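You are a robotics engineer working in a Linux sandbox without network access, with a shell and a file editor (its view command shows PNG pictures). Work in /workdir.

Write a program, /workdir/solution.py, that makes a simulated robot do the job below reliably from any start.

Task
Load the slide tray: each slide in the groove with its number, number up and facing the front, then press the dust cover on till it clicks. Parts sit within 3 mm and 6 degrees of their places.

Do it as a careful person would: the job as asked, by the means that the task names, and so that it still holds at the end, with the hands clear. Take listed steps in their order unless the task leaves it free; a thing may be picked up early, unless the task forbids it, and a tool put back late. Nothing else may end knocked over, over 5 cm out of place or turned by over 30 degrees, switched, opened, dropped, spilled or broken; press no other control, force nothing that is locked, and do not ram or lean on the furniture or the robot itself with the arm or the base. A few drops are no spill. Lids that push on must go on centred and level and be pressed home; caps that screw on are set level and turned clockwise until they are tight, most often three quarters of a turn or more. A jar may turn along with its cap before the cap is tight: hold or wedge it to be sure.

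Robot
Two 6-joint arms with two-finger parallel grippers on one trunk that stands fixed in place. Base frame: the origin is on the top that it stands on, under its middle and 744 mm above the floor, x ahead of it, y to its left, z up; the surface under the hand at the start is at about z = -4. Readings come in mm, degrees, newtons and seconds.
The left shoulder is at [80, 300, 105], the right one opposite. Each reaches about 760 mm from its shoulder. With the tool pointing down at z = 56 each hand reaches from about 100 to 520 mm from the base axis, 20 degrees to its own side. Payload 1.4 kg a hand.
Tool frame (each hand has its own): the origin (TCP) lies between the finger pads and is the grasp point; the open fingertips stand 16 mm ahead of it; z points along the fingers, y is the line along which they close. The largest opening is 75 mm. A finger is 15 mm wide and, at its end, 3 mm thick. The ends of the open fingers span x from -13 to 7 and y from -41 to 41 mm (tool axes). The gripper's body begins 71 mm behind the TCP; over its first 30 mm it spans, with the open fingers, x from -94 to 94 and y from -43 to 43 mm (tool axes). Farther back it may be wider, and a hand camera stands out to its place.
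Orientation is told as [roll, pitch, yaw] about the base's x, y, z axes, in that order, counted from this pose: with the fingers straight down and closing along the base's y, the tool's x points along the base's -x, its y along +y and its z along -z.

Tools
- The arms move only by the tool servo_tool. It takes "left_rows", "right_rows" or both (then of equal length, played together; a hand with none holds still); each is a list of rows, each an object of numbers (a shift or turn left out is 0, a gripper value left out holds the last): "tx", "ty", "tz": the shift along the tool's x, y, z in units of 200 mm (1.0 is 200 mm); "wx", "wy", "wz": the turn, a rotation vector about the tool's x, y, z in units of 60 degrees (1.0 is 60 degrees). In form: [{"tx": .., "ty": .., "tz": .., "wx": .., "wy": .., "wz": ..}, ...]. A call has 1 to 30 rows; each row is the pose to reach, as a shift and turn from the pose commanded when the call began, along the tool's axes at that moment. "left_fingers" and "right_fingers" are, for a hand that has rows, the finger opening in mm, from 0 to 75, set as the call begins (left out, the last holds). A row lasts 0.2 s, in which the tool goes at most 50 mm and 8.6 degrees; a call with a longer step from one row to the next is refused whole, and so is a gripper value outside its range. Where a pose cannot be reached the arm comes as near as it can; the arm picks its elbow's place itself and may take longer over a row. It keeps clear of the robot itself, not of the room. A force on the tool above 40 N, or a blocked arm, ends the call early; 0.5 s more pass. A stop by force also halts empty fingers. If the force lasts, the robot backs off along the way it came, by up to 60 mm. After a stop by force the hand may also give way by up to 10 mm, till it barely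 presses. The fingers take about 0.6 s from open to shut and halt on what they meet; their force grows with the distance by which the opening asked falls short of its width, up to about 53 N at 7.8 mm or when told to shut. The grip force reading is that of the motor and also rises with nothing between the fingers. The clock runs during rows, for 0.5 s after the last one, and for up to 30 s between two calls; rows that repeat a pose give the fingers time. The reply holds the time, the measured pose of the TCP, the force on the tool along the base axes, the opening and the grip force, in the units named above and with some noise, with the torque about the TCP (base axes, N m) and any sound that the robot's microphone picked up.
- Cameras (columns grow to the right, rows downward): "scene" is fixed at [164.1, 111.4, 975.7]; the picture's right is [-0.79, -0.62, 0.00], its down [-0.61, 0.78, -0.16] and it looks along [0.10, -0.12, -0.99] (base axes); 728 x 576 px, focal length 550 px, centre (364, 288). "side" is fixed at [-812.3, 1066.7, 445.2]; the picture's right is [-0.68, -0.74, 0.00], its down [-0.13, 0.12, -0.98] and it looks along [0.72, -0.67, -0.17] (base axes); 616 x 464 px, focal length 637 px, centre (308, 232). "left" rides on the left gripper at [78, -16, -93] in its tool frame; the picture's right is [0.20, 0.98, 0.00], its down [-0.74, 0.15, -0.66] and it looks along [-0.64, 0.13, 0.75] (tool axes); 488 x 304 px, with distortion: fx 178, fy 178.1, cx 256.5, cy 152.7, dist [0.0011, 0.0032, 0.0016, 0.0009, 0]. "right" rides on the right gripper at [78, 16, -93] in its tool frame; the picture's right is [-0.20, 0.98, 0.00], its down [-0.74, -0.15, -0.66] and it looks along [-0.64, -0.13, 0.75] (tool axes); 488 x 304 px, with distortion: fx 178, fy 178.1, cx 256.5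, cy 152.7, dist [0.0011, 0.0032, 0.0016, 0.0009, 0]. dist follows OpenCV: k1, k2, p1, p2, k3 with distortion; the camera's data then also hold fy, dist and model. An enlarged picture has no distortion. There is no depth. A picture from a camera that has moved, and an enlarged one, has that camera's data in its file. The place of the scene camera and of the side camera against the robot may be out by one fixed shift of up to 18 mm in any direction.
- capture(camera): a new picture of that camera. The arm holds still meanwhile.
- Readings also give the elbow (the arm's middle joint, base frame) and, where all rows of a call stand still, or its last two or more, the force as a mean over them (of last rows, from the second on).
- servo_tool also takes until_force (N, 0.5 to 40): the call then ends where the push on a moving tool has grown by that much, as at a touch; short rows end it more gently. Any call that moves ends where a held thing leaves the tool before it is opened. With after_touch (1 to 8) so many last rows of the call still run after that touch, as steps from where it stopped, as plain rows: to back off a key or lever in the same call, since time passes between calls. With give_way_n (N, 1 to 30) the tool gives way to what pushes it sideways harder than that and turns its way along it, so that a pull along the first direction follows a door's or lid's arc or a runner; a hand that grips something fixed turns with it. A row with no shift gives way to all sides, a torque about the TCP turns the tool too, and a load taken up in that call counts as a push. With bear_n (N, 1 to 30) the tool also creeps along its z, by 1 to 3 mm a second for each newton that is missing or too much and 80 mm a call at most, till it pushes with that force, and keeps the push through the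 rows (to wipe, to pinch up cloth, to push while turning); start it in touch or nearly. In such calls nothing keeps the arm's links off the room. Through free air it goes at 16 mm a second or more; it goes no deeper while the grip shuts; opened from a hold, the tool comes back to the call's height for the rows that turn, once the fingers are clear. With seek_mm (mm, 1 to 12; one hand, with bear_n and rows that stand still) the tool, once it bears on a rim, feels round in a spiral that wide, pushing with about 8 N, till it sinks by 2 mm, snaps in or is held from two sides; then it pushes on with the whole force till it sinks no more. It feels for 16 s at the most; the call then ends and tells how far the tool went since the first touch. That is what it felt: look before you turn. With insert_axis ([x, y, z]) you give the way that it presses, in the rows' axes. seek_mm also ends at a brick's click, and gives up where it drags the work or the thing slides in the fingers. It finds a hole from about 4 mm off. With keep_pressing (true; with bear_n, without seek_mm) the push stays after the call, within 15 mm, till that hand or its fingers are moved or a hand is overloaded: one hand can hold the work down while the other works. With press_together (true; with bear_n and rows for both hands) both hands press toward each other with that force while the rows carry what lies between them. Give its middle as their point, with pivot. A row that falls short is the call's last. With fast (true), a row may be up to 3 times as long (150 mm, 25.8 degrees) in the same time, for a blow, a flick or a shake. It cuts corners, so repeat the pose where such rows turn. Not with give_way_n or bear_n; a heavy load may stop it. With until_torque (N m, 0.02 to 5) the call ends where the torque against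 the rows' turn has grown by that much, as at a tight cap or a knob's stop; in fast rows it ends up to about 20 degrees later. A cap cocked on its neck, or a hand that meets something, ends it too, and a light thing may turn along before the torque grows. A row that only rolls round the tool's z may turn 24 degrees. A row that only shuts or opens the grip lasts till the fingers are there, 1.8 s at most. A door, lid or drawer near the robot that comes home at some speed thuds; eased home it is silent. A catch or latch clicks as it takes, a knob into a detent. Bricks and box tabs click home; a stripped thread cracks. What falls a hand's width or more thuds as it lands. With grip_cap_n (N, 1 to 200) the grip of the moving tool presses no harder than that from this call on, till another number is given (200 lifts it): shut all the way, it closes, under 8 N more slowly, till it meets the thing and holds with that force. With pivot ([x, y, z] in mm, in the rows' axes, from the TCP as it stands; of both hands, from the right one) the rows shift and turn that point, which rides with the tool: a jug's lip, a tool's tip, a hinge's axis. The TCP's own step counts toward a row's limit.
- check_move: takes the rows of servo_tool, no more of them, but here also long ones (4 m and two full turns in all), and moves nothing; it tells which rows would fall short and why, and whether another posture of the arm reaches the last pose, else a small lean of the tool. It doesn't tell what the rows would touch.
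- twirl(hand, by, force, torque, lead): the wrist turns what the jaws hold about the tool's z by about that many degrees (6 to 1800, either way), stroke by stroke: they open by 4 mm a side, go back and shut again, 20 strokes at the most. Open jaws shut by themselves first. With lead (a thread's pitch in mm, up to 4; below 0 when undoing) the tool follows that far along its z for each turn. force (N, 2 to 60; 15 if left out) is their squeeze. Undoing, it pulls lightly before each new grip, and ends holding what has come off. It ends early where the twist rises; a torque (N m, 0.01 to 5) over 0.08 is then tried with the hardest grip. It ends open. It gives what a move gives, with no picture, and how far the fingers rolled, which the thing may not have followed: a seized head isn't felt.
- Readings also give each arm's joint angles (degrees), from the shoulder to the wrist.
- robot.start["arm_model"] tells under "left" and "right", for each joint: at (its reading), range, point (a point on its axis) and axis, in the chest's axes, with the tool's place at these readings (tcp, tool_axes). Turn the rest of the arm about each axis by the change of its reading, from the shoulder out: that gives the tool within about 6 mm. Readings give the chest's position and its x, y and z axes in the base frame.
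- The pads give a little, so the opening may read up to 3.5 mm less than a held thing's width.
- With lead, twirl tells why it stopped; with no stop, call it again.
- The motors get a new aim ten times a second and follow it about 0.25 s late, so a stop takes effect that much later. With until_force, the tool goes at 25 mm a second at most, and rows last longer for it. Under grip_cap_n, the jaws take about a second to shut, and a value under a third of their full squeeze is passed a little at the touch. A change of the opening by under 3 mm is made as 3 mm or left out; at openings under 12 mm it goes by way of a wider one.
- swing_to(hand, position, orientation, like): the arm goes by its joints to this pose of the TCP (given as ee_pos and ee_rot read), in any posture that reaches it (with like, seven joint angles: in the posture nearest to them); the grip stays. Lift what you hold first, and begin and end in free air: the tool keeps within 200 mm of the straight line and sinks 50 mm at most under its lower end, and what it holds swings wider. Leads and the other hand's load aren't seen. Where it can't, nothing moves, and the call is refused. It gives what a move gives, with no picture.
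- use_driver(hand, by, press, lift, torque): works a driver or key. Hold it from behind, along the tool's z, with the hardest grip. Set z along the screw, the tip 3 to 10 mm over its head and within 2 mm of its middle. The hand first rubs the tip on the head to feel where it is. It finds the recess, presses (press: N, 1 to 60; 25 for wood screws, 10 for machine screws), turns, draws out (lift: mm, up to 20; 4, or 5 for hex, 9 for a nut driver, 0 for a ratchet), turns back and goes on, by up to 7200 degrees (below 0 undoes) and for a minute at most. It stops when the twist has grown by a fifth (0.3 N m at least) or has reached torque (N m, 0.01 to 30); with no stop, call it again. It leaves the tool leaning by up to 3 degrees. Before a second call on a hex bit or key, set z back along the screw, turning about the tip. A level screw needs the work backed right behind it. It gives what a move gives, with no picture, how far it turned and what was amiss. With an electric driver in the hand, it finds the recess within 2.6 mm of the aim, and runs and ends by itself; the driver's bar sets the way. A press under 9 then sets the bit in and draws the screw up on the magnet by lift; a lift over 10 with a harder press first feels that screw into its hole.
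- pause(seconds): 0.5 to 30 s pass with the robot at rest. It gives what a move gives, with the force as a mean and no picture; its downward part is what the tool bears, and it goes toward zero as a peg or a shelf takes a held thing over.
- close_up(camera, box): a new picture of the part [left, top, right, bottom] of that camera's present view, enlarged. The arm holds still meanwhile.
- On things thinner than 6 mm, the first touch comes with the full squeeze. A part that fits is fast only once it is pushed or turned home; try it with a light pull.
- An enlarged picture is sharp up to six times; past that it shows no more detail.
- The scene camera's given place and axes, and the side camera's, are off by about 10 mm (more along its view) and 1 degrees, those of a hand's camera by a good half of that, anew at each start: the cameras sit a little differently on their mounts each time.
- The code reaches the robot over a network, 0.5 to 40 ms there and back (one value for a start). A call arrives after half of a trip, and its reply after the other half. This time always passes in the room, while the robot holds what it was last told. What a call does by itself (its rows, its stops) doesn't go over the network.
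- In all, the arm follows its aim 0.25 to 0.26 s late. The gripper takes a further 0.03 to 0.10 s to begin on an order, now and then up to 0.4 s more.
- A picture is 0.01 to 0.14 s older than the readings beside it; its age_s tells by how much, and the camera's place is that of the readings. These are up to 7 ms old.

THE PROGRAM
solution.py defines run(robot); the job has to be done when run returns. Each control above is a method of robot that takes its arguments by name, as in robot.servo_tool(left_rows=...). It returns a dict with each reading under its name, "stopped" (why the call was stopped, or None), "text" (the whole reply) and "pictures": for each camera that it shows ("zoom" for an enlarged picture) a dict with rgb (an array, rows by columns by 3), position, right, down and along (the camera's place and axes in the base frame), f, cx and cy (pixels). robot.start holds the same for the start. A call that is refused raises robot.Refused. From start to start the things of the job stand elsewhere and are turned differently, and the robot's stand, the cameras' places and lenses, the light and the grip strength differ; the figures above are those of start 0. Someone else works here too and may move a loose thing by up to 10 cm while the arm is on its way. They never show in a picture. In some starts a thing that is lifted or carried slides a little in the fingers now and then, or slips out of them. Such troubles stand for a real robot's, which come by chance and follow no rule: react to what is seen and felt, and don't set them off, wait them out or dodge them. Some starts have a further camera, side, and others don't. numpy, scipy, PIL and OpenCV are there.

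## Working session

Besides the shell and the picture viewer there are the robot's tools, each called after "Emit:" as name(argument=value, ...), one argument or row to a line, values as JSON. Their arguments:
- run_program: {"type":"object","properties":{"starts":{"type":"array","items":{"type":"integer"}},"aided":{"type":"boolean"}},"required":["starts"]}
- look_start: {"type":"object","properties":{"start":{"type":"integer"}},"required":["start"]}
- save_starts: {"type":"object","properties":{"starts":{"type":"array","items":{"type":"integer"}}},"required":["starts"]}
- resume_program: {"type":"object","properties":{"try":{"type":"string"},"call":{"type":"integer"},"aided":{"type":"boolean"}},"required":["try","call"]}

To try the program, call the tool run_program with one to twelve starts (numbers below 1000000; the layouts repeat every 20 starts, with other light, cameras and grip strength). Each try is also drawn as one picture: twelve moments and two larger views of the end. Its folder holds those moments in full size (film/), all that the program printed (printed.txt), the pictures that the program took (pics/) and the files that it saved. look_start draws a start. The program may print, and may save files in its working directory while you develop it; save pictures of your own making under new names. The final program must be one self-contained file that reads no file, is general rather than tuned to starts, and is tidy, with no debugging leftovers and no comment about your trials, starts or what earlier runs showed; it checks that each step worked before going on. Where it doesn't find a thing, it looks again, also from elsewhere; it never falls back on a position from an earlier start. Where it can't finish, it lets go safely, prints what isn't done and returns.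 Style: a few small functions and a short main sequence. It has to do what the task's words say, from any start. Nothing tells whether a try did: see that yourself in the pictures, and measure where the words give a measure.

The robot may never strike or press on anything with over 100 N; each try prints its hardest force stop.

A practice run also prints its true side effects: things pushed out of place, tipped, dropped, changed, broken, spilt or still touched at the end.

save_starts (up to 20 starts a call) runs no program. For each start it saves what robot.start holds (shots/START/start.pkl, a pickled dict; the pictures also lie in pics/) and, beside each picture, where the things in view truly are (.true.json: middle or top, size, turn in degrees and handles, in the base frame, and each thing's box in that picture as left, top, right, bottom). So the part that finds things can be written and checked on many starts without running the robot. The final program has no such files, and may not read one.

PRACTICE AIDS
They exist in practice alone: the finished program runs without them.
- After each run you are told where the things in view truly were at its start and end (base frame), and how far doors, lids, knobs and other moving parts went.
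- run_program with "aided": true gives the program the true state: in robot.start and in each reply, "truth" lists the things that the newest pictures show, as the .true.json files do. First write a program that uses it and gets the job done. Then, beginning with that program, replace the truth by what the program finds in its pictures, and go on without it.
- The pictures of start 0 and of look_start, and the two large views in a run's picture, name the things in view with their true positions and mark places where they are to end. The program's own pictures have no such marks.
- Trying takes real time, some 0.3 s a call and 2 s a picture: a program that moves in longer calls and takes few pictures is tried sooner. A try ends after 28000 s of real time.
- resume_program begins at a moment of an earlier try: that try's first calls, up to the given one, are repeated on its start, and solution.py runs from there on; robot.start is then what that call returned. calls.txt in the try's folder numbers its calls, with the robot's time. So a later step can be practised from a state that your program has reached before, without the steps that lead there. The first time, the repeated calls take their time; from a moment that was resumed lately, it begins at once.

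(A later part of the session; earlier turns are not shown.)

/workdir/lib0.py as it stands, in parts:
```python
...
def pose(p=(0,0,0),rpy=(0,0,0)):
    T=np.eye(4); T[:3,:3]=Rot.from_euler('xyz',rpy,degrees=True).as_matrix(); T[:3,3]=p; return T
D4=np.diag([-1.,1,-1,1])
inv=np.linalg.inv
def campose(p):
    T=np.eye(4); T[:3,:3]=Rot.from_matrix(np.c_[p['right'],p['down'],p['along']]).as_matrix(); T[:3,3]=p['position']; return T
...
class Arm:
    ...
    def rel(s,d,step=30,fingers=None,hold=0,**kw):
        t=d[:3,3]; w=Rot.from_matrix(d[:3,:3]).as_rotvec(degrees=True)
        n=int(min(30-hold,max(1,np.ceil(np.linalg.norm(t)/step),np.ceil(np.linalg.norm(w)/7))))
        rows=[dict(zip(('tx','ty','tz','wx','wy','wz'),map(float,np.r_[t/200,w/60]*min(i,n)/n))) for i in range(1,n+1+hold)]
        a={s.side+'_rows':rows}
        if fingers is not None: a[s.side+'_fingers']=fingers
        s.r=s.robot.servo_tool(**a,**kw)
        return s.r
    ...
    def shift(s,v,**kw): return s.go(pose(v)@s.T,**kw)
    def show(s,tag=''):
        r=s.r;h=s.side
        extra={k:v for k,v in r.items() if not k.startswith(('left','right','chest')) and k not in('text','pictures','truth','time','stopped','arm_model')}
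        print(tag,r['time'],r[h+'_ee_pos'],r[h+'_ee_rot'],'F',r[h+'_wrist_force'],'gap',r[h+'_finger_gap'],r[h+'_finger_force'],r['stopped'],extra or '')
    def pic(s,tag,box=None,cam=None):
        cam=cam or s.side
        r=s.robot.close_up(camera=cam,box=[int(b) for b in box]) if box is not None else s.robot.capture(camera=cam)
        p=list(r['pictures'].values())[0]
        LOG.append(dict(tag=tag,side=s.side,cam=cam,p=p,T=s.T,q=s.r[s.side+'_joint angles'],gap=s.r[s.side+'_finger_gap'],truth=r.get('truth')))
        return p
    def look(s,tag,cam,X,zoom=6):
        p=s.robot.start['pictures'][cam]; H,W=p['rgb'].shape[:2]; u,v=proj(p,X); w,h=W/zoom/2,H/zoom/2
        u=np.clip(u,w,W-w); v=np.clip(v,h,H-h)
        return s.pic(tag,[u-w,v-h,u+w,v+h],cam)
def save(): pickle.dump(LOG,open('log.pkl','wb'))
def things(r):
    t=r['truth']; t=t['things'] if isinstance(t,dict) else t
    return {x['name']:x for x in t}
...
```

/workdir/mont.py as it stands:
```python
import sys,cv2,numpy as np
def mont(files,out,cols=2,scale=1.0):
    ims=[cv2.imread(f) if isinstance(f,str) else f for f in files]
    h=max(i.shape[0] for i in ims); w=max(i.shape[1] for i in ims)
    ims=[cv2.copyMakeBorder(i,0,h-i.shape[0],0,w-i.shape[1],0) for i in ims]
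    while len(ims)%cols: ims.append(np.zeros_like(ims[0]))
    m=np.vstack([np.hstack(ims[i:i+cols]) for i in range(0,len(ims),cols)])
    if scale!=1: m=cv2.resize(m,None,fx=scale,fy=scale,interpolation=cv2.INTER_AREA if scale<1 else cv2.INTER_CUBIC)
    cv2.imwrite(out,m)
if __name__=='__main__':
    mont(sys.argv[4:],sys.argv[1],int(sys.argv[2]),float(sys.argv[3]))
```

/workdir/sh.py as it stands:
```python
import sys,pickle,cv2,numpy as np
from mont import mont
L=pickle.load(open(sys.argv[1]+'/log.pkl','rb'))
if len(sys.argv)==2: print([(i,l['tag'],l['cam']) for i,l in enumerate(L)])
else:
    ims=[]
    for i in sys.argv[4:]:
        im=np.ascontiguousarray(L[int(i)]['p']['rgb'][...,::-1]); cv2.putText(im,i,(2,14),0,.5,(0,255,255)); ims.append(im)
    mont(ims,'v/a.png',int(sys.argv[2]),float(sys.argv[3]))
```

View /workdir/v/a.png

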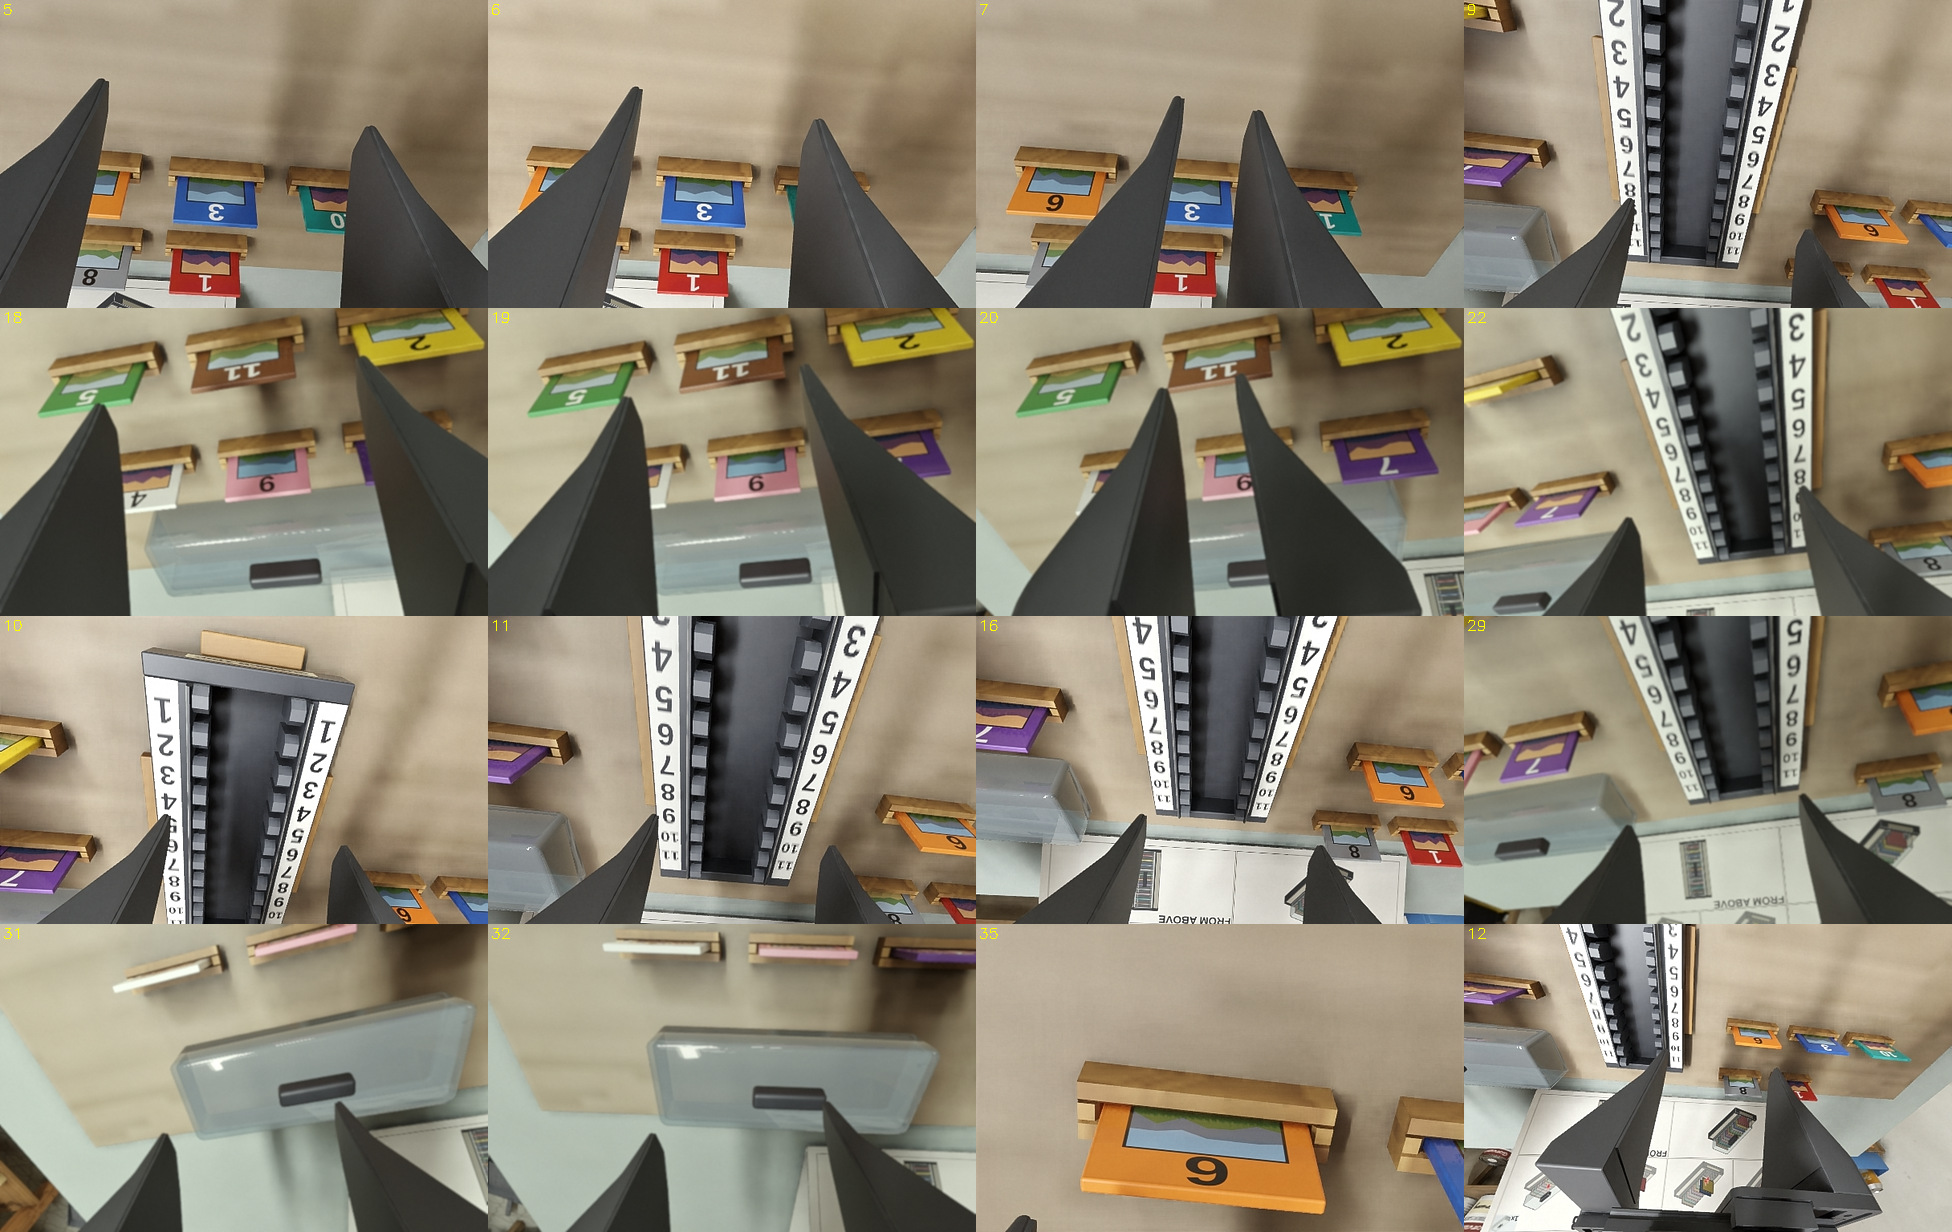

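```bash
cd /workdir; cat > m1.py <<'E'
from lib0 import *
from scipy.optimize import least_squares
from scipy import ndimage as ndi
L=pickle.load(open('runs/004_start2/log.pkl','rb'))
K=lambda p:np.array([[p['f'],0,p['cx']],[0,p['f'],p['cy']],[0,0,1]])
def pnp(p,X,U):
    ok,r,t=cv2.solvePnP(np.float64(X),np.float64(U),K(p),None)
    T=np.eye(4);T[:3,:3]=cv2.Rodrigues(r)[0];T[:3,3]=t.ravel();return T
def pj(p,T,X):
    Y=np.asarray(X,float)@T[:3,:3].T+T[:3,3]; return Y[...,:2]/Y[...,2:]*p['f']+[p['cx'],p['cy']]
def rect(p,T,z,s=6,xr=(-110,110),yr=(-55,55)):
    x,y=np.meshgrid(np.arange(*xr,1/s),np.arange(yr[1],yr[0],-1/s))
    U=pj(p,T,np.dstack([x,y,x*0+z])).astype(np.float32)
    return cv2.remap(p['rgb'],U[...,0],U[...,1],cv2.INTER_CUBIC),x,y
def blobs(p,T,Z):
    im,x,y=rect(p,T,Z); g=im.mean(2); out={}
    for s in (1,-1):
        for k in range(11):
            m=(abs(x-(k-5)*16)<7.5)&(abs(y-s*40.5)<6.4)
            v=g[m]
            if v.min()==0: continue
            hi,lo=np.percentile(v,80),np.percentile(v,4)
            w=np.clip((hi-v)/(hi-lo)*1.6-.3,0,1)
            out[s,k]=np.array([(x[m]*w).sum()/w.sum(),(y[m]*w).sum()/w.sum(),Z])
    return out
if __name__=='__main__':
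    Z=22
    p=L[0]['p']; T=pnp(p,[[102,48,Z],[102,-48,Z],[-102,-48,Z],[-102,48,Z]],[[197,79],[414.5,38],[515.5,489],[285,534]])
    print(inv(T)[:3,3])
    p2=L[1]['p']; T2=pnp(p2,[[102,48,Z],[102,-48,Z],[-102,-48,Z],[-102,48,Z]],np.array([[1053,447],[818,361],[1053,68],[1255,128]])-[728,0])
    print(inv(T2)[:3,3])
    ims=[]
    for pp,TT in((p,T),(p2,T2)):
        im,x,y=rect(pp,TT,Z,8)
        for gx in range(-100,101,10): cv2.line(im,((gx+110)*8,430),((gx+110)*8,450),(255,0,0))
        for gy in range(-50,51,5): cv2.line(im,(100,(55-gy)*8),(130,(55-gy)*8),(255,0,0))
        ims.append(im)
    cv2.imwrite('v/a.png',cv2.resize(np.vstack(ims)[...,::-1],None,fx=.75,fy=.75,interpolation=cv2.INTER_AREA))
    b=blobs(p,T,Z)
    for k in range(11): print(k+1,b[1,k].round(2),b[-1,k].round(2))
    im,x,y=rect(p,T,Z,10); g=im.mean(2)
    pr=np.percentile(g[:,300:1900],80,axis=1); e=np.nonzero(np.diff(pr>165))[0]; print(y[e,0])
    pr=np.percentile(g[90:200],80,axis=0); e=np.nonzero(np.diff(pr>165))[0]; print(x[0,e])
    pickle.dump((T,T2),open('v/T.pkl','wb'))
E
python3 m1.py
```

```text
[-292.91822621   46.06612551  951.43503281]
[597.70813247 268.522893   592.75470729]
1 [-81.92  40.21  22.  ] [-81.58 -40.11  22.  ]
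2 [-65.76  40.06  22.  ] [-65.33 -40.02  22.  ]
3 [-49.53  39.48  22.  ] [-49.03 -40.48  22.  ]
4 [-33.4   39.41  22.  ] [-32.9  -40.55  22.  ]
5 [-17.11  40.04  22.  ] [-16.56 -39.88  22.  ]
6 [-1.21 40.2  22.  ] [ -0.67 -39.78  22.  ]
7 [16.2 39.9 22. ] [ 16.79 -40.11  22.  ]
8 [31.31 40.13 22.  ] [ 31.88 -39.93  22.  ]
9 [47.74 40.03 22.  ] [ 48.32 -40.08  22.  ]
10 [63.77 39.77 22.  ] [ 64.35 -40.31  22.  ]
11 [79.64 40.34 22.  ] [ 80.24 -39.87  22.  ]
[ 47.3  32.7 -32.8 -47.2]
[-94.9  76.3  77.2  93.4]
```

View /workdir/v/a.png

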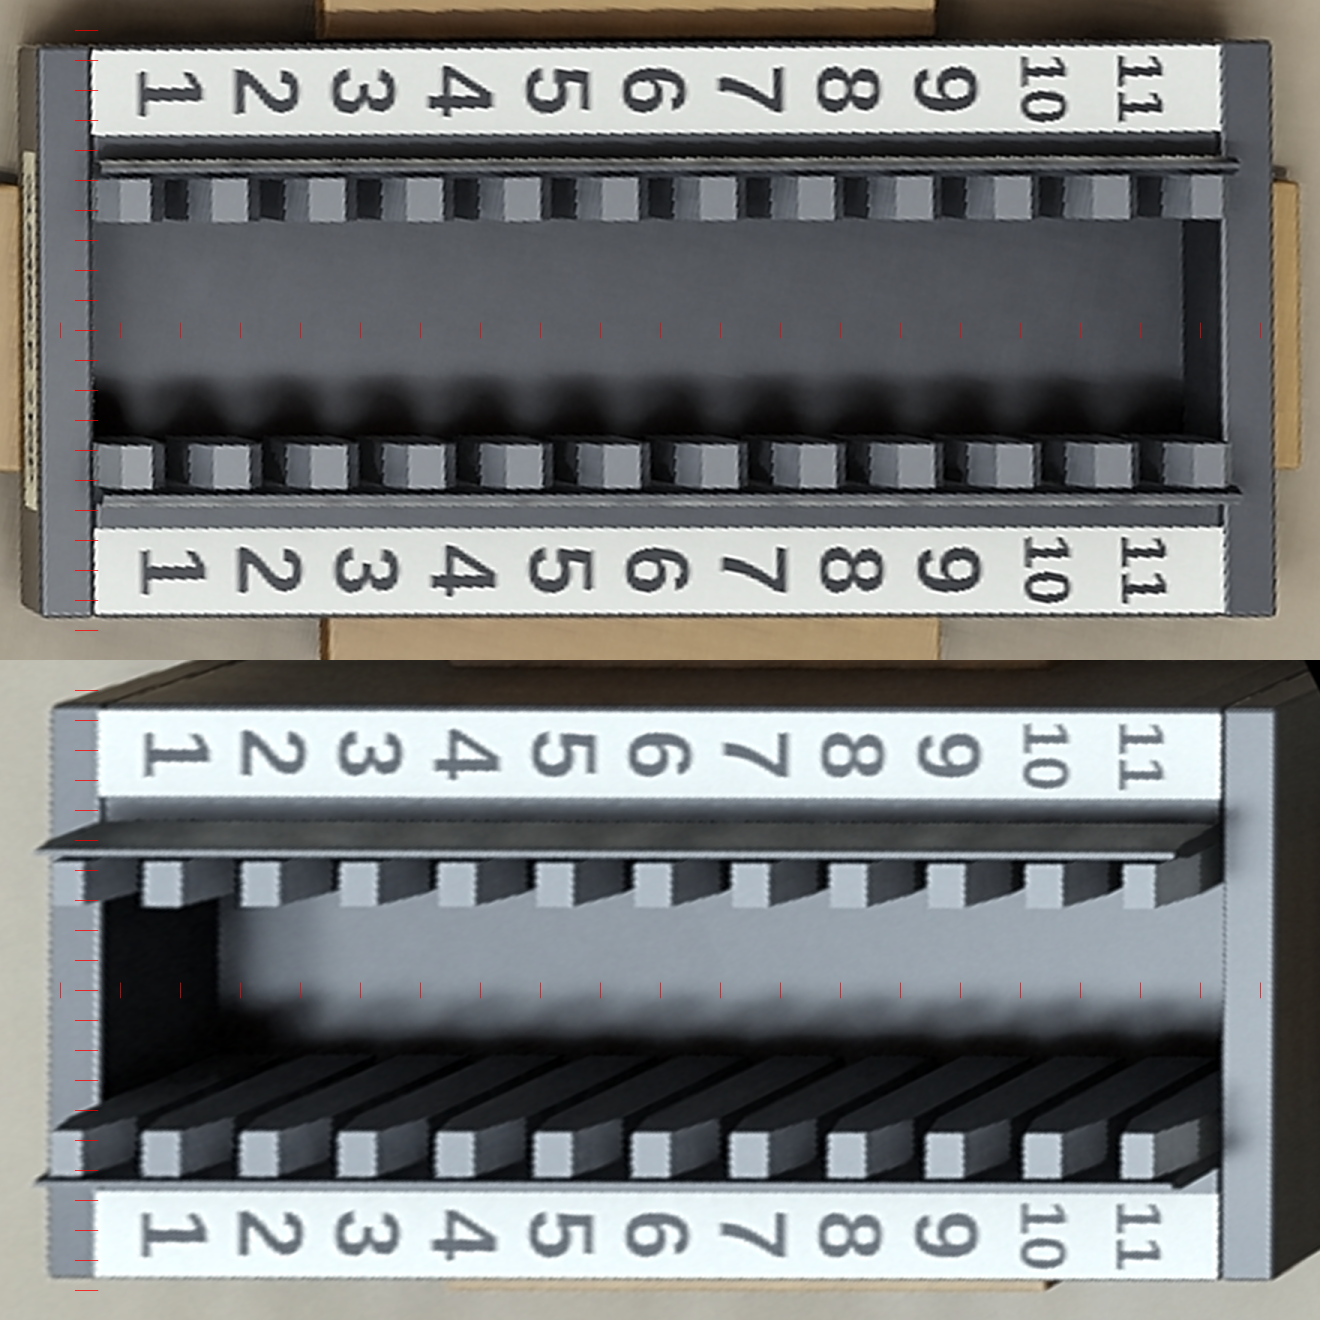

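```bash
cd /workdir; cat > m2.py <<'E'
from m1 import *
Z=23
T0,T1=pickle.load(open('v/T.pkl','rb'))
# digit centroid model: symmetric, 16 mm pitch
T0=T0@pose([-.75,0,-1]); p=L[0]['p']
off=np.array([[-1.0,.05],[-.8,0],[-.5,-.5],[-.4,-.55],[-.1,.08],[-.2,.2],[1.25,-.1],[.35,.1],[.8,0],[.8,-.27],[.7,.23]])
b=blobs(p,T0,Z)
M={(s,k):np.array([(b[1,k][0]+b[-1,k][0])/2*188/188.3,s*40+(b[1,k][1]+b[-1,k][1])/2,Z]) for s,k in b}
def refine(p,T,n=4):
    for _ in range(n):
        b=blobs(p,T,Z); X=np.array([M[k] for k in b]); U=pj(p,T,np.array(list(b.values())))
        f=lambda v:(pj(p,T@pose(v[:3],v[3:]),X)-U).ravel()
        r=least_squares(f,np.zeros(6),loss='cauchy',f_scale=.5); T=T@pose(r.x[:3],r.x[3:])
    return T,np.median(abs(r.fun))
T0,e=refine(p,T0); print(e,inv(T0)[:3,3])
T1,e=refine(L[1]['p'],T1@pose([0,0,-1])); print(e,inv(T1)[:3,3])
S=3
G=lambda im:cv2.cvtColor(im,cv2.COLOR_RGB2GRAY)
tpl=G(rect(p,T0,Z,S,(-140,140),(-90,90))[0])
def sight(p,T):
    for reach in (30,8,2,2):
        flat=G(rect(p,T,Z,S,(-140,140),(-90,90))[0]); X=[];U=[]
        for y in (40,-40):
            for x in range(-80,81,16):
                c,r=(x+140)*S,(90-y)*S; h=8*S; w=h+reach*S
                res=cv2.matchTemplate(flat[r-w:r+w+1,c-w:c+w+1],tpl[r-h:r+h+1,c-h:c+h+1],cv2.TM_CCOEFF_NORMED)
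                res=cv2.resize(res,None,fx=5,fy=5,interpolation=cv2.INTER_CUBIC)
                _,m,_,(i,j)=cv2.minMaxLoc(res)
                if m>.65:
                    X.append([x,y,Z]);U.append(pj(p,T,[x+((i-2)/5/S-reach),y-((j-2)/5/S-reach),Z]))
        if len(X)<5: return None,0,0
        X,U=np.array(X),np.array(U)
        f=lambda v:np.r_[(pj(p,T@pose(v[:3],v[3:]),X)-U).ravel(),v*.02]
        r=least_squares(f,np.zeros(6),loss='soft_l1',f_scale=.5); r=least_squares(f,r.x,loss='cauchy',f_scale=.5); T=T@pose(r.x[:3],r.x[3:])
    return T,len(X),np.median(abs(r.fun[:-6]))
if __name__=='__main__':
  B=pose([342,-16,0],[0,0,.3]); out={0:T0,1:T1}
  for i,l in enumerate(L):
    if l['tag'][:4]=='tray' and l['cam'] in('left','right'):
        C=campose(l['p']); T,n,e=sight(l['p'],inv(C)@B)
        if T is None: print(i,'fail'); continue
        out[i]=T
        mount=inv(l['T'])@C; true=B@inv(T)@inv(mount)
        print(i,l['side'],n,round(e,2),'at',l['T'][:3,3],'dpos',(true[:3,3]-l['T'][:3,3]).round(1),'drot',Rot.from_matrix(true[:3,:3]@l['T'][:3,:3].T).as_rotvec(degrees=True).round(1),mount[:3,3].round(1))
  pickle.dump(out,open('v/Ts.pkl','wb'))
E
python3 m2.py
```

```text
0.07220682192652816 [-288.34062297   25.75106001  954.04770401]
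0.37136197165816043 [600.25486858 210.64070398 510.17227662]
8 left 21 0.1 at [318.   63.5 154. ] dpos [ 3.1  3.5 -3.4] drot [ 2.8 -0.1 -3.2] [ 76.9 -15.9 -93.4]
9 left 16 0.13 at [338.   -5.4 114.1] dpos [ 4.1  5.2 -6.2] drot [ 2.3 -0.6 -3.6] [ 76.9 -16.  -93.7]
10 left 17 0.11 at [294.4 -16.4  88.1] dpos [ 5.   6.  -6.8] drot [ 2.5 -0.4 -3.6] [ 77.  -16.  -93.5]
11 left 17 0.23 at [364.9 -17.6  89.8] dpos [ 2.6  3.8 -6.6] drot [ 2.5 -0.5 -3.8] [ 77.  -16.2 -93.7]
12 left 16 0.08 at [361.2  65.2 127. ] dpos [ 2.2  2.  -2.1] drot [ 3.3  0.5 -3.5] [ 76.9 -15.8 -93.6]
13 left 7 0.05 at [364.3 145.  133.2] dpos [  2.8  15.4 -15.4] drot [-4.5  1.1 -3.5] [ 77.3 -16.  -93.5]
14 left 17 0.16 at [360.8  63.7 131. ] dpos [ 4.2  0.5 -3. ] drot [ 3.1  0.2 -3.4] [ 77.1 -15.9 -93.8]
15 left 17 0.14 at [357.4  56.7 129.9] dpos [ 4.9  2.3 -2.2] drot [ 3.2  0.4 -3.4] [ 76.8 -16.1 -93.5]
16 left 15 0.11 at [341.6 -16.2 127.3] dpos [ 5.1  6.  -7.1] drot [ 3.9 -0.2 -3.5] [ 76.9 -16.1 -93.8]
17 left 16 0.12 at [341.6 -16.5 130.3] dpos [ 4.   5.5 -5.6] drot [ 3.4 -0.2 -3.4] [ 77.  -15.9 -93.4]
21 right 19 0.18 at [325.1 -79.7 155.6] dpos [ 7.7 -3.   3.6] drot [-3.3 -1.7 -0.1] [ 76.7  16.1 -92.4]
22 right 16 0.21 at [342.1 -18.  110.5] dpos [ 9.8 -5.9  3.2] drot [-1.9 -2.2  0.7] [ 76.7  16.1 -92.5]
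23 right 18 0.15 at [292.2 -15.2  88.6] dpos [11.8 -5.4  2.1] drot [-2.9 -1.8  0.6] [ 76.3  16.4 -92.2]
24 right 12 0.21 at [387.5 -13.2  90.4] dpos [ 9.9 -3.8  4. ] drot [-2.5 -1.9  0.4] [ 76.6  16.  -91.9]
25 right 11 0.08 at [361.9 -97.9 130.4] dpos [ 7.5 -0.5  5.1] drot [-4.  -1.5  0.1] [ 76.6  16.2 -92.5]
26 right 6 0.05 at [ 364.  -177.9  130.8] dpos [  3.7 -12.4 -10.5] drot [ 3.2 -1.8 -0.7] [ 76.8  16.3 -92.2]
27 right 15 0.15 at [361.5 -60.3 129. ] dpos [7.7 1.5 5.3] drot [-3.4 -1.8  0.2] [ 76.3  15.9 -92.5]
28 right 18 0.12 at [354.5 -49.5 126.7] dpos [8.  2.  5.4] drot [-3.2 -1.8 -0.1] [ 76.6  16.4 -92.5]
29 right 14 0.15 at [341.6 -15.7 128.7] dpos [ 8.3 -5.7  4.3] drot [-2.9 -2.   0. ] [ 76.5  16.5 -92.4]
30 right 14 0.14 at [340.6 -17.  131.2] dpos [ 8.9 -3.9  4.6] drot [-2.5 -2.3  0.6] [ 76.7  16.2 -92.6]
```

```bash
cd /workdir; cat > m3.py <<'E'
from m1 import *
from mont import mont
ims=[]
for i in (5,7,18,20):
    l=L[i]; im=l['p']['rgb'][...,::-1]
    ims.append(cv2.resize(((im/255.)**.6*255).astype(np.uint8),None,fx=2,fy=2,interpolation=cv2.INTER_CUBIC))
mont(ims,'v/a.png',2)
for s in range(20):
    d=pickle.load(open(f'shots/{s}/start.pkl','rb'))
    o=[]
    for h in ('left','right'):
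        T=pose(d[h+'_ee_pos'],d[h+'_ee_rot'])@D4; m=inv(T)@campose(d['pictures'][h]); o+=[m[:3,3].round(1),Rot.from_matrix(m[:3,:3]).as_euler('xyz',degrees=True).round(1)]
    print(s,*o,d['pictures']['left']['cx'])
    if s>8:break
E
python3 m3.py
```

```text
0 [ 77.  -15.8 -93.7] [-41.1   0.1  78.3] [ 76.5  16.1 -92.6] [-4.100e+01  1.000e-01  1.017e+02] 256.5
1 [ 76.7 -16.2 -93.8] [-41.1   0.1  78.3] [ 76.7  16.2 -92.6] [-41.    0.  101.7] 256.5
2 [ 76.9 -15.9 -93.6] [-41.   -0.1  78.4] [ 76.5  16.3 -92.5] [-41.   -0.  101.8] 256.5
3 [ 76.8 -16.  -93.8] [-41.1   0.1  78.3] [ 76.7  16.2 -92.4] [-4.110e+01  1.000e-01  1.017e+02] 256.5
4 [ 76.9 -15.8 -93.6] [-41.   -0.   78.3] [ 76.4  16.2 -92.3] [-41.   -0.  101.7] 256.5
5 [ 76.8 -15.9 -93.6] [-41.1  -0.1  78.2] [ 76.5  16.3 -92.3] [-41.1  -0.  101.7] 256.5
6 [ 76.8 -16.1 -93.6] [-41.1   0.   78.3] [ 76.5  16.2 -92.7] [-41.    0.  101.6] 256.5
7 [ 76.9 -16.  -93.6] [-41.    0.1  78.3] [ 76.5  16.  -92.3] [-41.1   0.  101.7] 256.5
8 [ 76.9 -15.9 -93.2] [-41.1   0.   78.3] [ 76.5  16.3 -92.4] [-41.1  -0.  101.7] 256.5
9 [ 76.7 -15.9 -93.6] [-41.   -0.   78.3] [ 76.5  16.4 -92.6] [-41.    0.  101.8] 256.5
```

View /workdir/v/a.png

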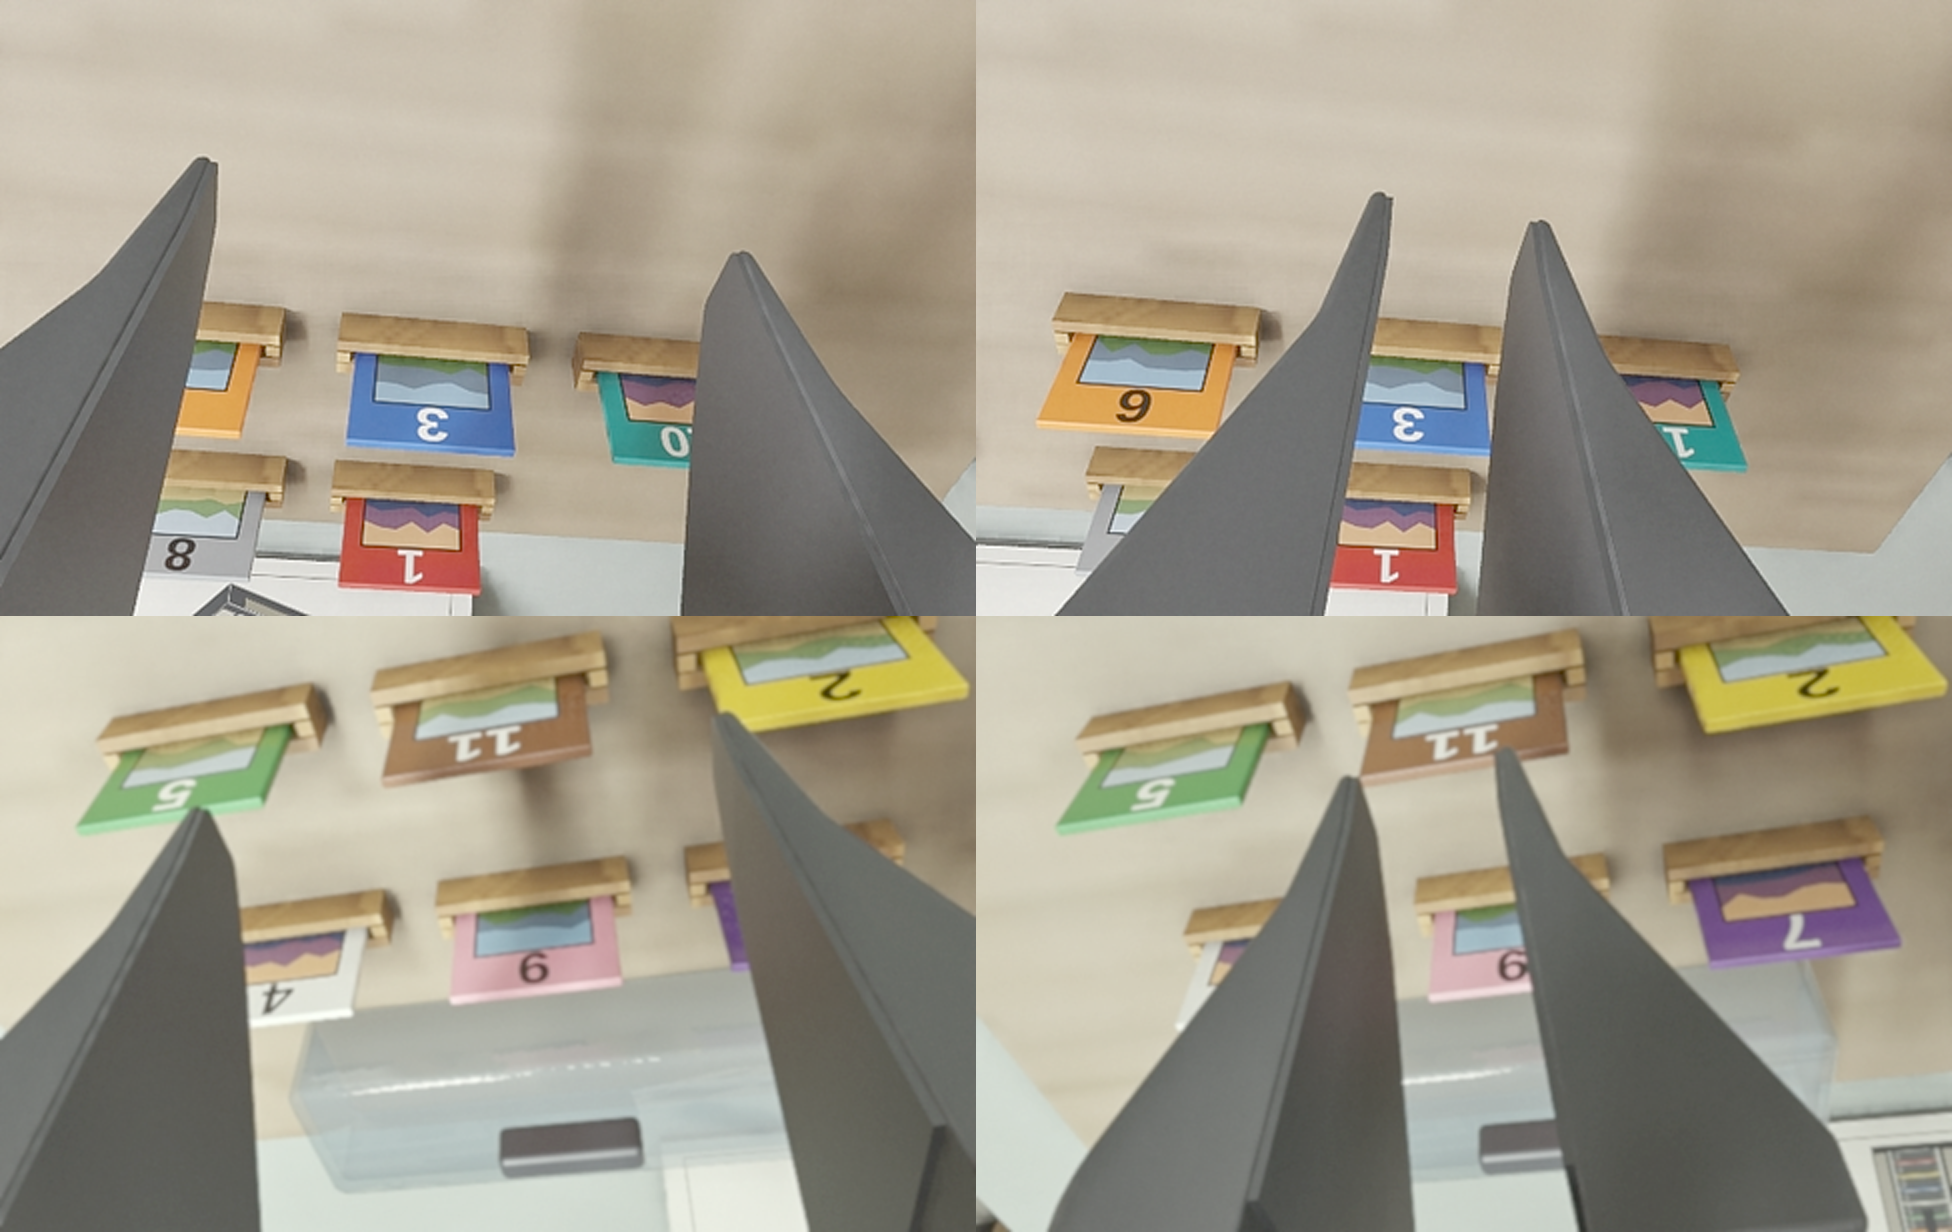

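```bash
cd /workdir; cat > m4.py <<'E'
from m1 import *
np.set_printoptions(suppress=True,precision=1)
def tri(obs):
    # obs: (index, sign, u, v) -> x,y0,z,t
    def f(v):
        o=[]
        for i,s,u,w in obs:
            l=L[i]; T=inv(campose(l['p']))@l['T']
            o+=list(pj(l['p'],T,[v[0],v[1]+s*(l['gap']/2+v[3]),v[2]])-[u/2,w/2])
        return o
    r=least_squares(f,[0,0,10,0]); return r.x,abs(r.fun).max()
print('L tip',tri([(5,-1,203,157),(5,1,741,252),(7,-1,1380-976,192),(7,1,1539-976,221)]))
print('L far corner',tri([(5,-1,216,222),(5,1,706,303),(7,1,1518-976,272)]))
print('L kink',tri([(5,-1,100,275),(5,1,835,383),(7,-1,1318-976,315),(7,1,1606-976,360)]))
print('R tip',tri([(18,-1,201,809-616),(18,1,723,713-616),(20,-1,1352-976,777-616),(20,1,1505-976,748-616)]))
print('R far corner',tri([(18,-1,234,860-616),(18,1,714,775-616),(20,-1,1375-976,830-616)]))
# far edge of the inner face, on the plane y = y0 + gap/2
def onplane(i,u,v,y):
    l=L[i];p=l['p']; M=inv(l['T'])@campose(p); d=M[:3,:3]@[(u/2-p['cx'])/p['f'],(v/2-p['cy'])/p['f'],1]
    return M[:3,3]+d*(y-M[1,3])/d[1]
y0=tri([(5,-1,203,157),(5,1,741,252),(7,-1,1380-976,192),(7,1,1539-976,221)])[0][1]
for uv in [(731,257),(706,303),(700,330),(690,450),(682,610),(800,385),(860,510),(905,610)]: print(uv,onplane(5,*uv,y0+37.5))
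# tips in start pictures
for h in ('left','right'):
    out=[]
    for s in range(20):
        d=pickle.load(open(f'shots/{s}/start.pkl','rb')); p=d['pictures'][h]
        T=inv(campose(p))@pose(d[h+'_ee_pos'],d[h+'_ee_rot'])@D4
        g=cv2.resize(p['rgb'].max(2),None,fx=4,fy=4,interpolation=cv2.INTER_CUBIC); U=[]
        for sg in (-1,1):
            u,v=(pj(p,T,[3,sg*39,14])*4).astype(int); w=g[v-60:v+100,u-70:u+70]
            lo=np.percentile(w[-20:],15); th=(lo+np.percentile(w,70))/2
            lab,n=ndi.label(ndi.binary_opening(w<th,iterations=2)); k=np.bincount(lab[-5:].ravel())[1:].argmax()+1
            ys,xs=np.nonzero(lab==k); t=ys.min(); U.append([(xs[ys<t+3].mean()+u-70+.5)/4,(t+v-60)/4])
        r=least_squares(lambda v:(pj(p,T,[[v[0],v[1]-38.9,v[2]],[v[0],v[1]+38.9,v[2]]])-U).ravel(),[0,0,10])
        out.append([*r.x,abs(r.fun).max()])
    out=np.array(out); ok=out[:,3]<1; print(h,ok.sum(),out[ok].mean(0),out[ok].std(0),out[2]); print(out[ok].T)
E
python3 m4.py
```

```text
L tip (array([ 8.6, -0.1,  8.9,  1.5]), np.float64(0.7794533941083301))
L far corner (array([-4.2,  0.6, 12.2,  1.1]), np.float64(1.091227783388831))
L kink (array([  7.5,   0.5, -16.5,   7.7]), np.float64(2.309740078584582))
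R tip (array([13.2, -0.2, 17.9,  1.3]), np.float64(0.9972626368764139))
R far corner (array([ 2.3, -0.6, 19.4,  0.5]), np.float64(0.8497749758848556))
(731, 257) [ 7.9 37.4  8. ]
(706, 303) [-1.7 37.4  8.5]
(700, 330) [-5.4 37.4  6.3]
(690, 450) [-17.1  37.4  -8.1]
(682, 610) [-30.3  37.4 -27.2]
(800, 385) [ 11.8  37.4 -21.7]
(860, 510) [ 13.3  37.4 -40.6]
(905, 610) [ 13.9  37.4 -51.9]
left 14 [ 5.   0.9 16.4  0.2] [5.7 3.9 3.8 0.2] [13.1 -2.4  5.4  3.1]
[[ 8.9 11.8 -0.  -2.7  8.5  0.3  6.7  0.2  7.4 14.4 -0.4 -2.2 13.4  3.8]
 [-1.8 -3.9  9.9  0.   3.5  6.1 -0.8  5.9 -3.8  1.7 -2.5 -0.8 -0.2 -0.9]
 [ 9.4 17.4 19.9 12.3 15.9 12.7 13.4 23.2 21.4 15.7 18.8 19.1 12.5 18.3]
 [ 0.4  0.2  0.3  0.4  0.   0.8  0.1  0.   0.3  0.1  0.   0.   0.   0.1]]
right 15 [ 4.6  1.  16.7  0.3] [5.  3.5 4.8 0.2] [13.4  0.1 17.   0.3]
[[10.2  3.1 13.4  3.9  3.4  2.2  3.7  3.8 13.1  6.3  5.7  6.  -7.6  1.8
  -0.5]
 [ 3.2  7.3  0.1  2.8 -0.8 -2.5  0.1 -4.7  6.   5.8  0.   2.8  1.6 -3.7
  -2.9]
 [ 5.7 14.2 17.  19.  17.  15.  16.6 24.6 14.7 17.   8.8 18.9 24.1 17.
  21.2]
 [ 0.   0.7  0.3  0.2  0.7  0.2  0.1  0.2  0.1  0.6  0.3  0.8  0.1  0.2
   0. ]]
```

```bash
cd /workdir; cat lib0.py > solution.py; cat >> solution.py <<'E'
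def run(robot):
    L=Arm(robot,'left')
    B=pose([342,-16,0],[0,0,.3])
    Er=inv(D4)@pose(rpy=[3.2,0,-3.5])@D4
    def at(x,y,z,dp,p=-25):
        tip=B@pose([x,y,z],[0,p,0])@D4
        return pose(-np.array(dp))@tip@pose([-3.6,0,-16+7])@inv(Er)
    def tr(n='orange slide'):
        t=things(L.robot.capture(camera='side')).get(n); print('   truth',t and (t['centre'],t['yaw'],t['tilt'],t['foot_top_z']))
    def go(T,n=3,**k):
        for i in range(n):
            L.go(T,**k); print('   err',np.round(L.T[:3,3]-T[:3,3],1),Rot.from_matrix(L.T[:3,:3]@T[:3,:3].T).as_rotvec(degrees=True).round(1))
        L.show()
    d1=(3,-1,-2); d2=(5,6,-7)
    go(at(33,130,75,d1),fingers=68); L.pic('above',[170,50,350,163])
    go(at(33,130,34,d1),step=15); L.pic('at',[170,70,350,183])
    L.rel(np.eye(4),fingers=0,grip_cap_n=20,hold=5); L.show('grip'); L.pic('grip',[170,70,350,183]); tr()
    L.look('grip','side',[376,115,40],6)
    L.shift([0,0,30],step=8); L.show('lift'); L.shift([0,0,45]); L.show('lift'); L.pic('held',[170,50,350,163]); tr()
    go(at(-2,0,110,d2),1)
    go(at(-2,0,76,d2)); L.pic('hover',[140,30,380,181]); tr()
    for v in ([0,1,0],[0,1,0],[0,1,0],[0,-1,0],[0,-1,0],[0,-1,0],[1,0,0],[1,0,0],[-1,0,0],[-1,0,0],[0,0,1],[0,0,1],[0,0,-1],[0,0,-1],[0,0,-1]):
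        L.shift(v,hold=1); L.show(str(v)); L.pic('step',[140,30,380,181])
    L.r=robot.pause(seconds=2); L.show('pause'); L.pic('step',[140,30,380,181])
    L.look('hover','side',[342,-16,50],6)
    save()
E
```

```text
(no output)
```

Emit:
run_program(
  starts=[2],
  aided=true,
)

```text
start 2: the program ran to its end; ended at 32 s after 55 calls; force stops 0; side effects: show slide is still touched; picture: runs/005_start2/film.png
truly, at the start (base frame, mm): red slide middle [450.0, 195.0, 25.0], turned -90.0 degrees; yellow slide middle [287.0, -146.0, 25.0], turned -90.0 degrees; blue slide middle [375.0, 195.0, 25.0], turned -90.0 degrees; white slide middle [363.0, -306.0, 25.0], turned -90.0 degrees; green slide middle [288.0, -306.0, 25.0], turned -90.0 degrees; orange slide middle [376.0, 115.0, 25.0], turned -90.0 degrees; purple slide middle [362.0, -146.0, 25.0], turned -90.0 degrees; grey slide middle [451.0, 115.0, 25.0], turned -90.0 degrees; pink slide middle [363.0, -226.0, 25.0], turned -90.0 degrees; teal slide middle [375.0, 275.0, 25.0], turned -90.0 degrees; brown slide middle [288.0, -226.0, 25.0], turned -90.0 degrees; dust cover middle [443.0, -225.0, 28.0], turned 0.0 degrees; slide tray middle [342.0, -16.0, 15.0], turned -90.0 degrees; slide tray board middle [342.0, -16.0, 3.0], turned -90.0 degrees; slide tray leaflet middle [613.0, 18.0, 124.0], turned -90.0 degrees
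truly, at the end (base frame, mm): red slide middle [450.0, 195.0, 25.0], turned -90.0 degrees; yellow slide middle [287.0, -146.0, 25.0], turned -90.0 degrees; blue slide middle [375.0, 195.0, 25.0], turned -90.0 degrees; white slide middle [363.0, -306.0, 25.0], turned -90.0 degrees; green slide middle [288.0, -306.0, 25.0], turned -90.0 degrees; orange slide middle [341.0, -15.0, 70.0], turned -90.0 degrees; purple slide middle [362.0, -146.0, 25.0], turned -90.0 degrees; grey slide middle [451.0, 115.0, 25.0], turned -90.0 degrees; pink slide middle [363.0, -226.0, 25.0], turned -90.0 degrees; teal slide middle [375.0, 275.0, 25.0], turned -90.0 degrees; brown slide middle [288.0, -226.0, 25.0], turned -90.0 degrees; dust cover middle [443.0, -225.0, 28.0], turned 0.0 degrees; slide tray middle [342.0, -16.0, 15.0], turned -90.0 degrees; slide tray board middle [342.0, -16.0, 3.0], turned -90.0 degrees; slide tray leaflet middle [613.0, 18.0, 124.0], turned -90.0 degrees
67.9 0.0 None 
   err [ 1.  -1.7  2.4] [-0.2 -0.5  0.1]
   err [-0.6  0.5 -1.2] [-0.1 -0.1  0.1]
   err [-0.5  0.7 -1.4] [-0.1 -0.1  0.1]
 6.2 [370.3, 115.9, 44.3] [-4.9, -24.8, 4.3] F [-1.3, 0.3, -0.4] gap 67.9 0.0 None 
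grip 9.3 [371.0, 112.2, 45.5] [-5.6, -24.6, 4.2] F [-0.5, 0.3, 0.3] gap 49.3 16.7 None 
   truth ([376.0, 116.0, 25.0], -90.0, 2, [0.0, 51.0])
lift 10.7 [369.9, 114.0, 70.1] [-4.9, -23.9, 4.0] F [-0.7, 0.3, -1.7] gap 49.3 16.9 None 
lift 11.6 [369.5, 114.1, 114.4] [-4.8, -24.0, 3.9] F [-0.5, 0.6, -0.7] gap 49.3 16.8 None 
   truth ([374.0, 118.0, 94.0], -90.0, 2, [68.0, 119.0])
   err [1.1 1.6 4.6] [-0.1 -0.1 -0.3]
 13.2 [335.6, -20.4, 131.3] [-4.9, -24.9, 3.9] F [-1.7, 2.5, -0.9] gap 49.3 16.4 None 
   err [1.7 0.3 3.9] [ 0.1 -0.1  0.2]
   err [ 0.1  0.3 -2.1] [ 0.2 -0.1  0.1]
   err [-0.1  0.1 -2. ] [ 0.2 -0.1  0.1]
 15.6 [334.4, -21.9, 90.7] [-4.6, -24.9, 4.2] F [0.0, 1.3, -0.6] gap 49.3 16.4 None 
   truth ([342.0, -15.0, 69.0], -90.0, 1, [44.0, 95.0])
[0, 1, 0] 16.5 [334.5, -21.7, 90.5] [-4.6, -24.8, 4.2] F [-0.4, 0.0, -0.5] gap 49.3 16.9 None 
[0, 1, 0] 17.5 [334.7, -21.6, 90.5] [-4.6, -24.9, 4.2] F [0.9, 0.2, 0.6] gap 49.3 16.7 None 
[0, 1, 0] 18.4 [334.0, -20.4, 88.7] [-4.4, -24.7, 4.2] F [0.2, -1.4, 0.5] gap 49.3 16.4 None 
[0, -1, 0] 19.4 [333.5, -20.8, 88.6] [-4.4, -24.7, 4.1] F [0.4, -0.4, 0.2] gap 49.3 16.3 None 
[0, -1, 0] 20.3 [333.2, -21.1, 88.7] [-4.4, -24.7, 4.1] F [0.3, 0.9, -0.6] gap 49.3 16.3 None 
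[0, -1, 0] 21.2 [333.1, -21.8, 89.2] [-4.5, -24.7, 4.1] F [-0.1, 1.0, -1.0] gap 49.3 15.8 None 
[1, 0, 0] 22.2 [334.0, -22.2, 90.3] [-4.7, -24.8, 4.2] F [-0.2, 1.4, -0.2] gap 49.3 16.6 None 
[1, 0, 0] 23.1 [334.0, -22.2, 90.3] [-4.7, -24.8, 4.3] F [-0.8, 1.5, -1.2] gap 49.3 17.2 None 
[-1, 0, 0] 24.1 [333.7, -22.2, 90.4] [-4.6, -24.8, 4.2] F [-0.3, 0.9, -1.4] gap 49.3 17.0 None 
[-1, 0, 0] 25.0 [333.6, -22.3, 90.3] [-4.6, -24.8, 4.2] F [0.1, 0.2, -0.2] gap 49.3 17.0 None 
[0, 0, 1] 25.9 [333.3, -22.1, 90.6] [-4.6, -24.8, 4.2] F [0.6, 0.4, 0.6] gap 49.3 16.8 None 
[0, 0, 1] 26.9 [333.3, -22.0, 91.5] [-4.5, -24.8, 4.2] F [-0.1, 0.5, -1.3] gap 49.3 17.4 None 
[0, 0, -1] 27.8 [333.3, -22.0, 91.4] [-4.5, -24.8, 4.2] F [-0.5, 0.7, -0.3] gap 49.3 16.7 None 
[0, 0, -1] 28.8 [333.3, -22.1, 91.3] [-4.5, -24.8, 4.1] F [0.0, 0.6, -1.3] gap 49.3 17.0 None 
[0, 0, -1] 29.7 [333.6, -22.4, 91.0] [-4.6, -24.8, 4.2] F [0.5, 0.3, 0.2] gap 49.3 16.6 None 
pause 32.2 [333.6, -22.4, 91.0] [-4.6, -24.8, 4.2] F [0.2, 0.1, 0.3] gap 49.3 16.6 None
```

```bash
cd /workdir; d=$(ls -d runs/* | tail -1); head -24 $d/printed.txt; python3 sh.py $d 4 1 0 1 2 3 4 5 22
```

```text
   err [-1.   1.  -0.4] [-0.1  0.4 -0.1]
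   err [-0.1 -0.2 -0.5] [ 0.1 -0.1 -0.2]
   err [ 0.  -0.3  0.9] [ 0.1 -0.   0.1]
 3.4 [370.8, 114.9, 87.6] [-4.7, -24.8, 4.2] F [-2.4, 1.8, -1.5] gap 67.9 0.0 None 
   err [ 1.  -1.7  2.4] [-0.2 -0.5  0.1]
   err [-0.6  0.5 -1.2] [-0.1 -0.1  0.1]
   err [-0.5  0.7 -1.4] [-0.1 -0.1  0.1]
 6.2 [370.3, 115.9, 44.3] [-4.9, -24.8, 4.3] F [-1.3, 0.3, -0.4] gap 67.9 0.0 None 
grip 9.3 [371.0, 112.2, 45.5] [-5.6, -24.6, 4.2] F [-0.5, 0.3, 0.3] gap 49.3 16.7 None 
   truth ([376.0, 116.0, 25.0], -90.0, 2, [0.0, 51.0])
lift 10.7 [369.9, 114.0, 70.1] [-4.9, -23.9, 4.0] F [-0.7, 0.3, -1.7] gap 49.3 16.9 None 
lift 11.6 [369.5, 114.1, 114.4] [-4.8, -24.0, 3.9] F [-0.5, 0.6, -0.7] gap 49.3 16.8 None 
   truth ([374.0, 118.0, 94.0], -90.0, 2, [68.0, 119.0])
   err [1.1 1.6 4.6] [-0.1 -0.1 -0.3]
 13.2 [335.6, -20.4, 131.3] [-4.9, -24.9, 3.9] F [-1.7, 2.5, -0.9] gap 49.3 16.4 None 
   err [1.7 0.3 3.9] [ 0.1 -0.1  0.2]
   err [ 0.1  0.3 -2.1] [ 0.2 -0.1  0.1]
   err [-0.1  0.1 -2. ] [ 0.2 -0.1  0.1]
 15.6 [334.4, -21.9, 90.7] [-4.6, -24.9, 4.2] F [0.0, 1.3, -0.6] gap 49.3 16.4 None 
   truth ([342.0, -15.0, 69.0], -90.0, 1, [44.0, 95.0])
[0, 1, 0] 16.5 [334.5, -21.7, 90.5] [-4.6, -24.8, 4.2] F [-0.4, 0.0, -0.5] gap 49.3 16.9 None 
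[0, 1, 0] 17.5 [334.7, -21.6, 90.5] [-4.6, -24.9, 4.2] F [0.9, 0.2, 0.6] gap 49.3 16.7 None 
[0, 1, 0] 18.4 [334.0, -20.4, 88.7] [-4.4, -24.7, 4.2] F [0.2, -1.4, 0.5] gap 49.3 16.4 None 
[0, -1, 0] 19.4 [333.5, -20.8, 88.6] [-4.4, -24.7, 4.1] F [0.4, -0.4, 0.2] gap 49.3 16.3 None 
```

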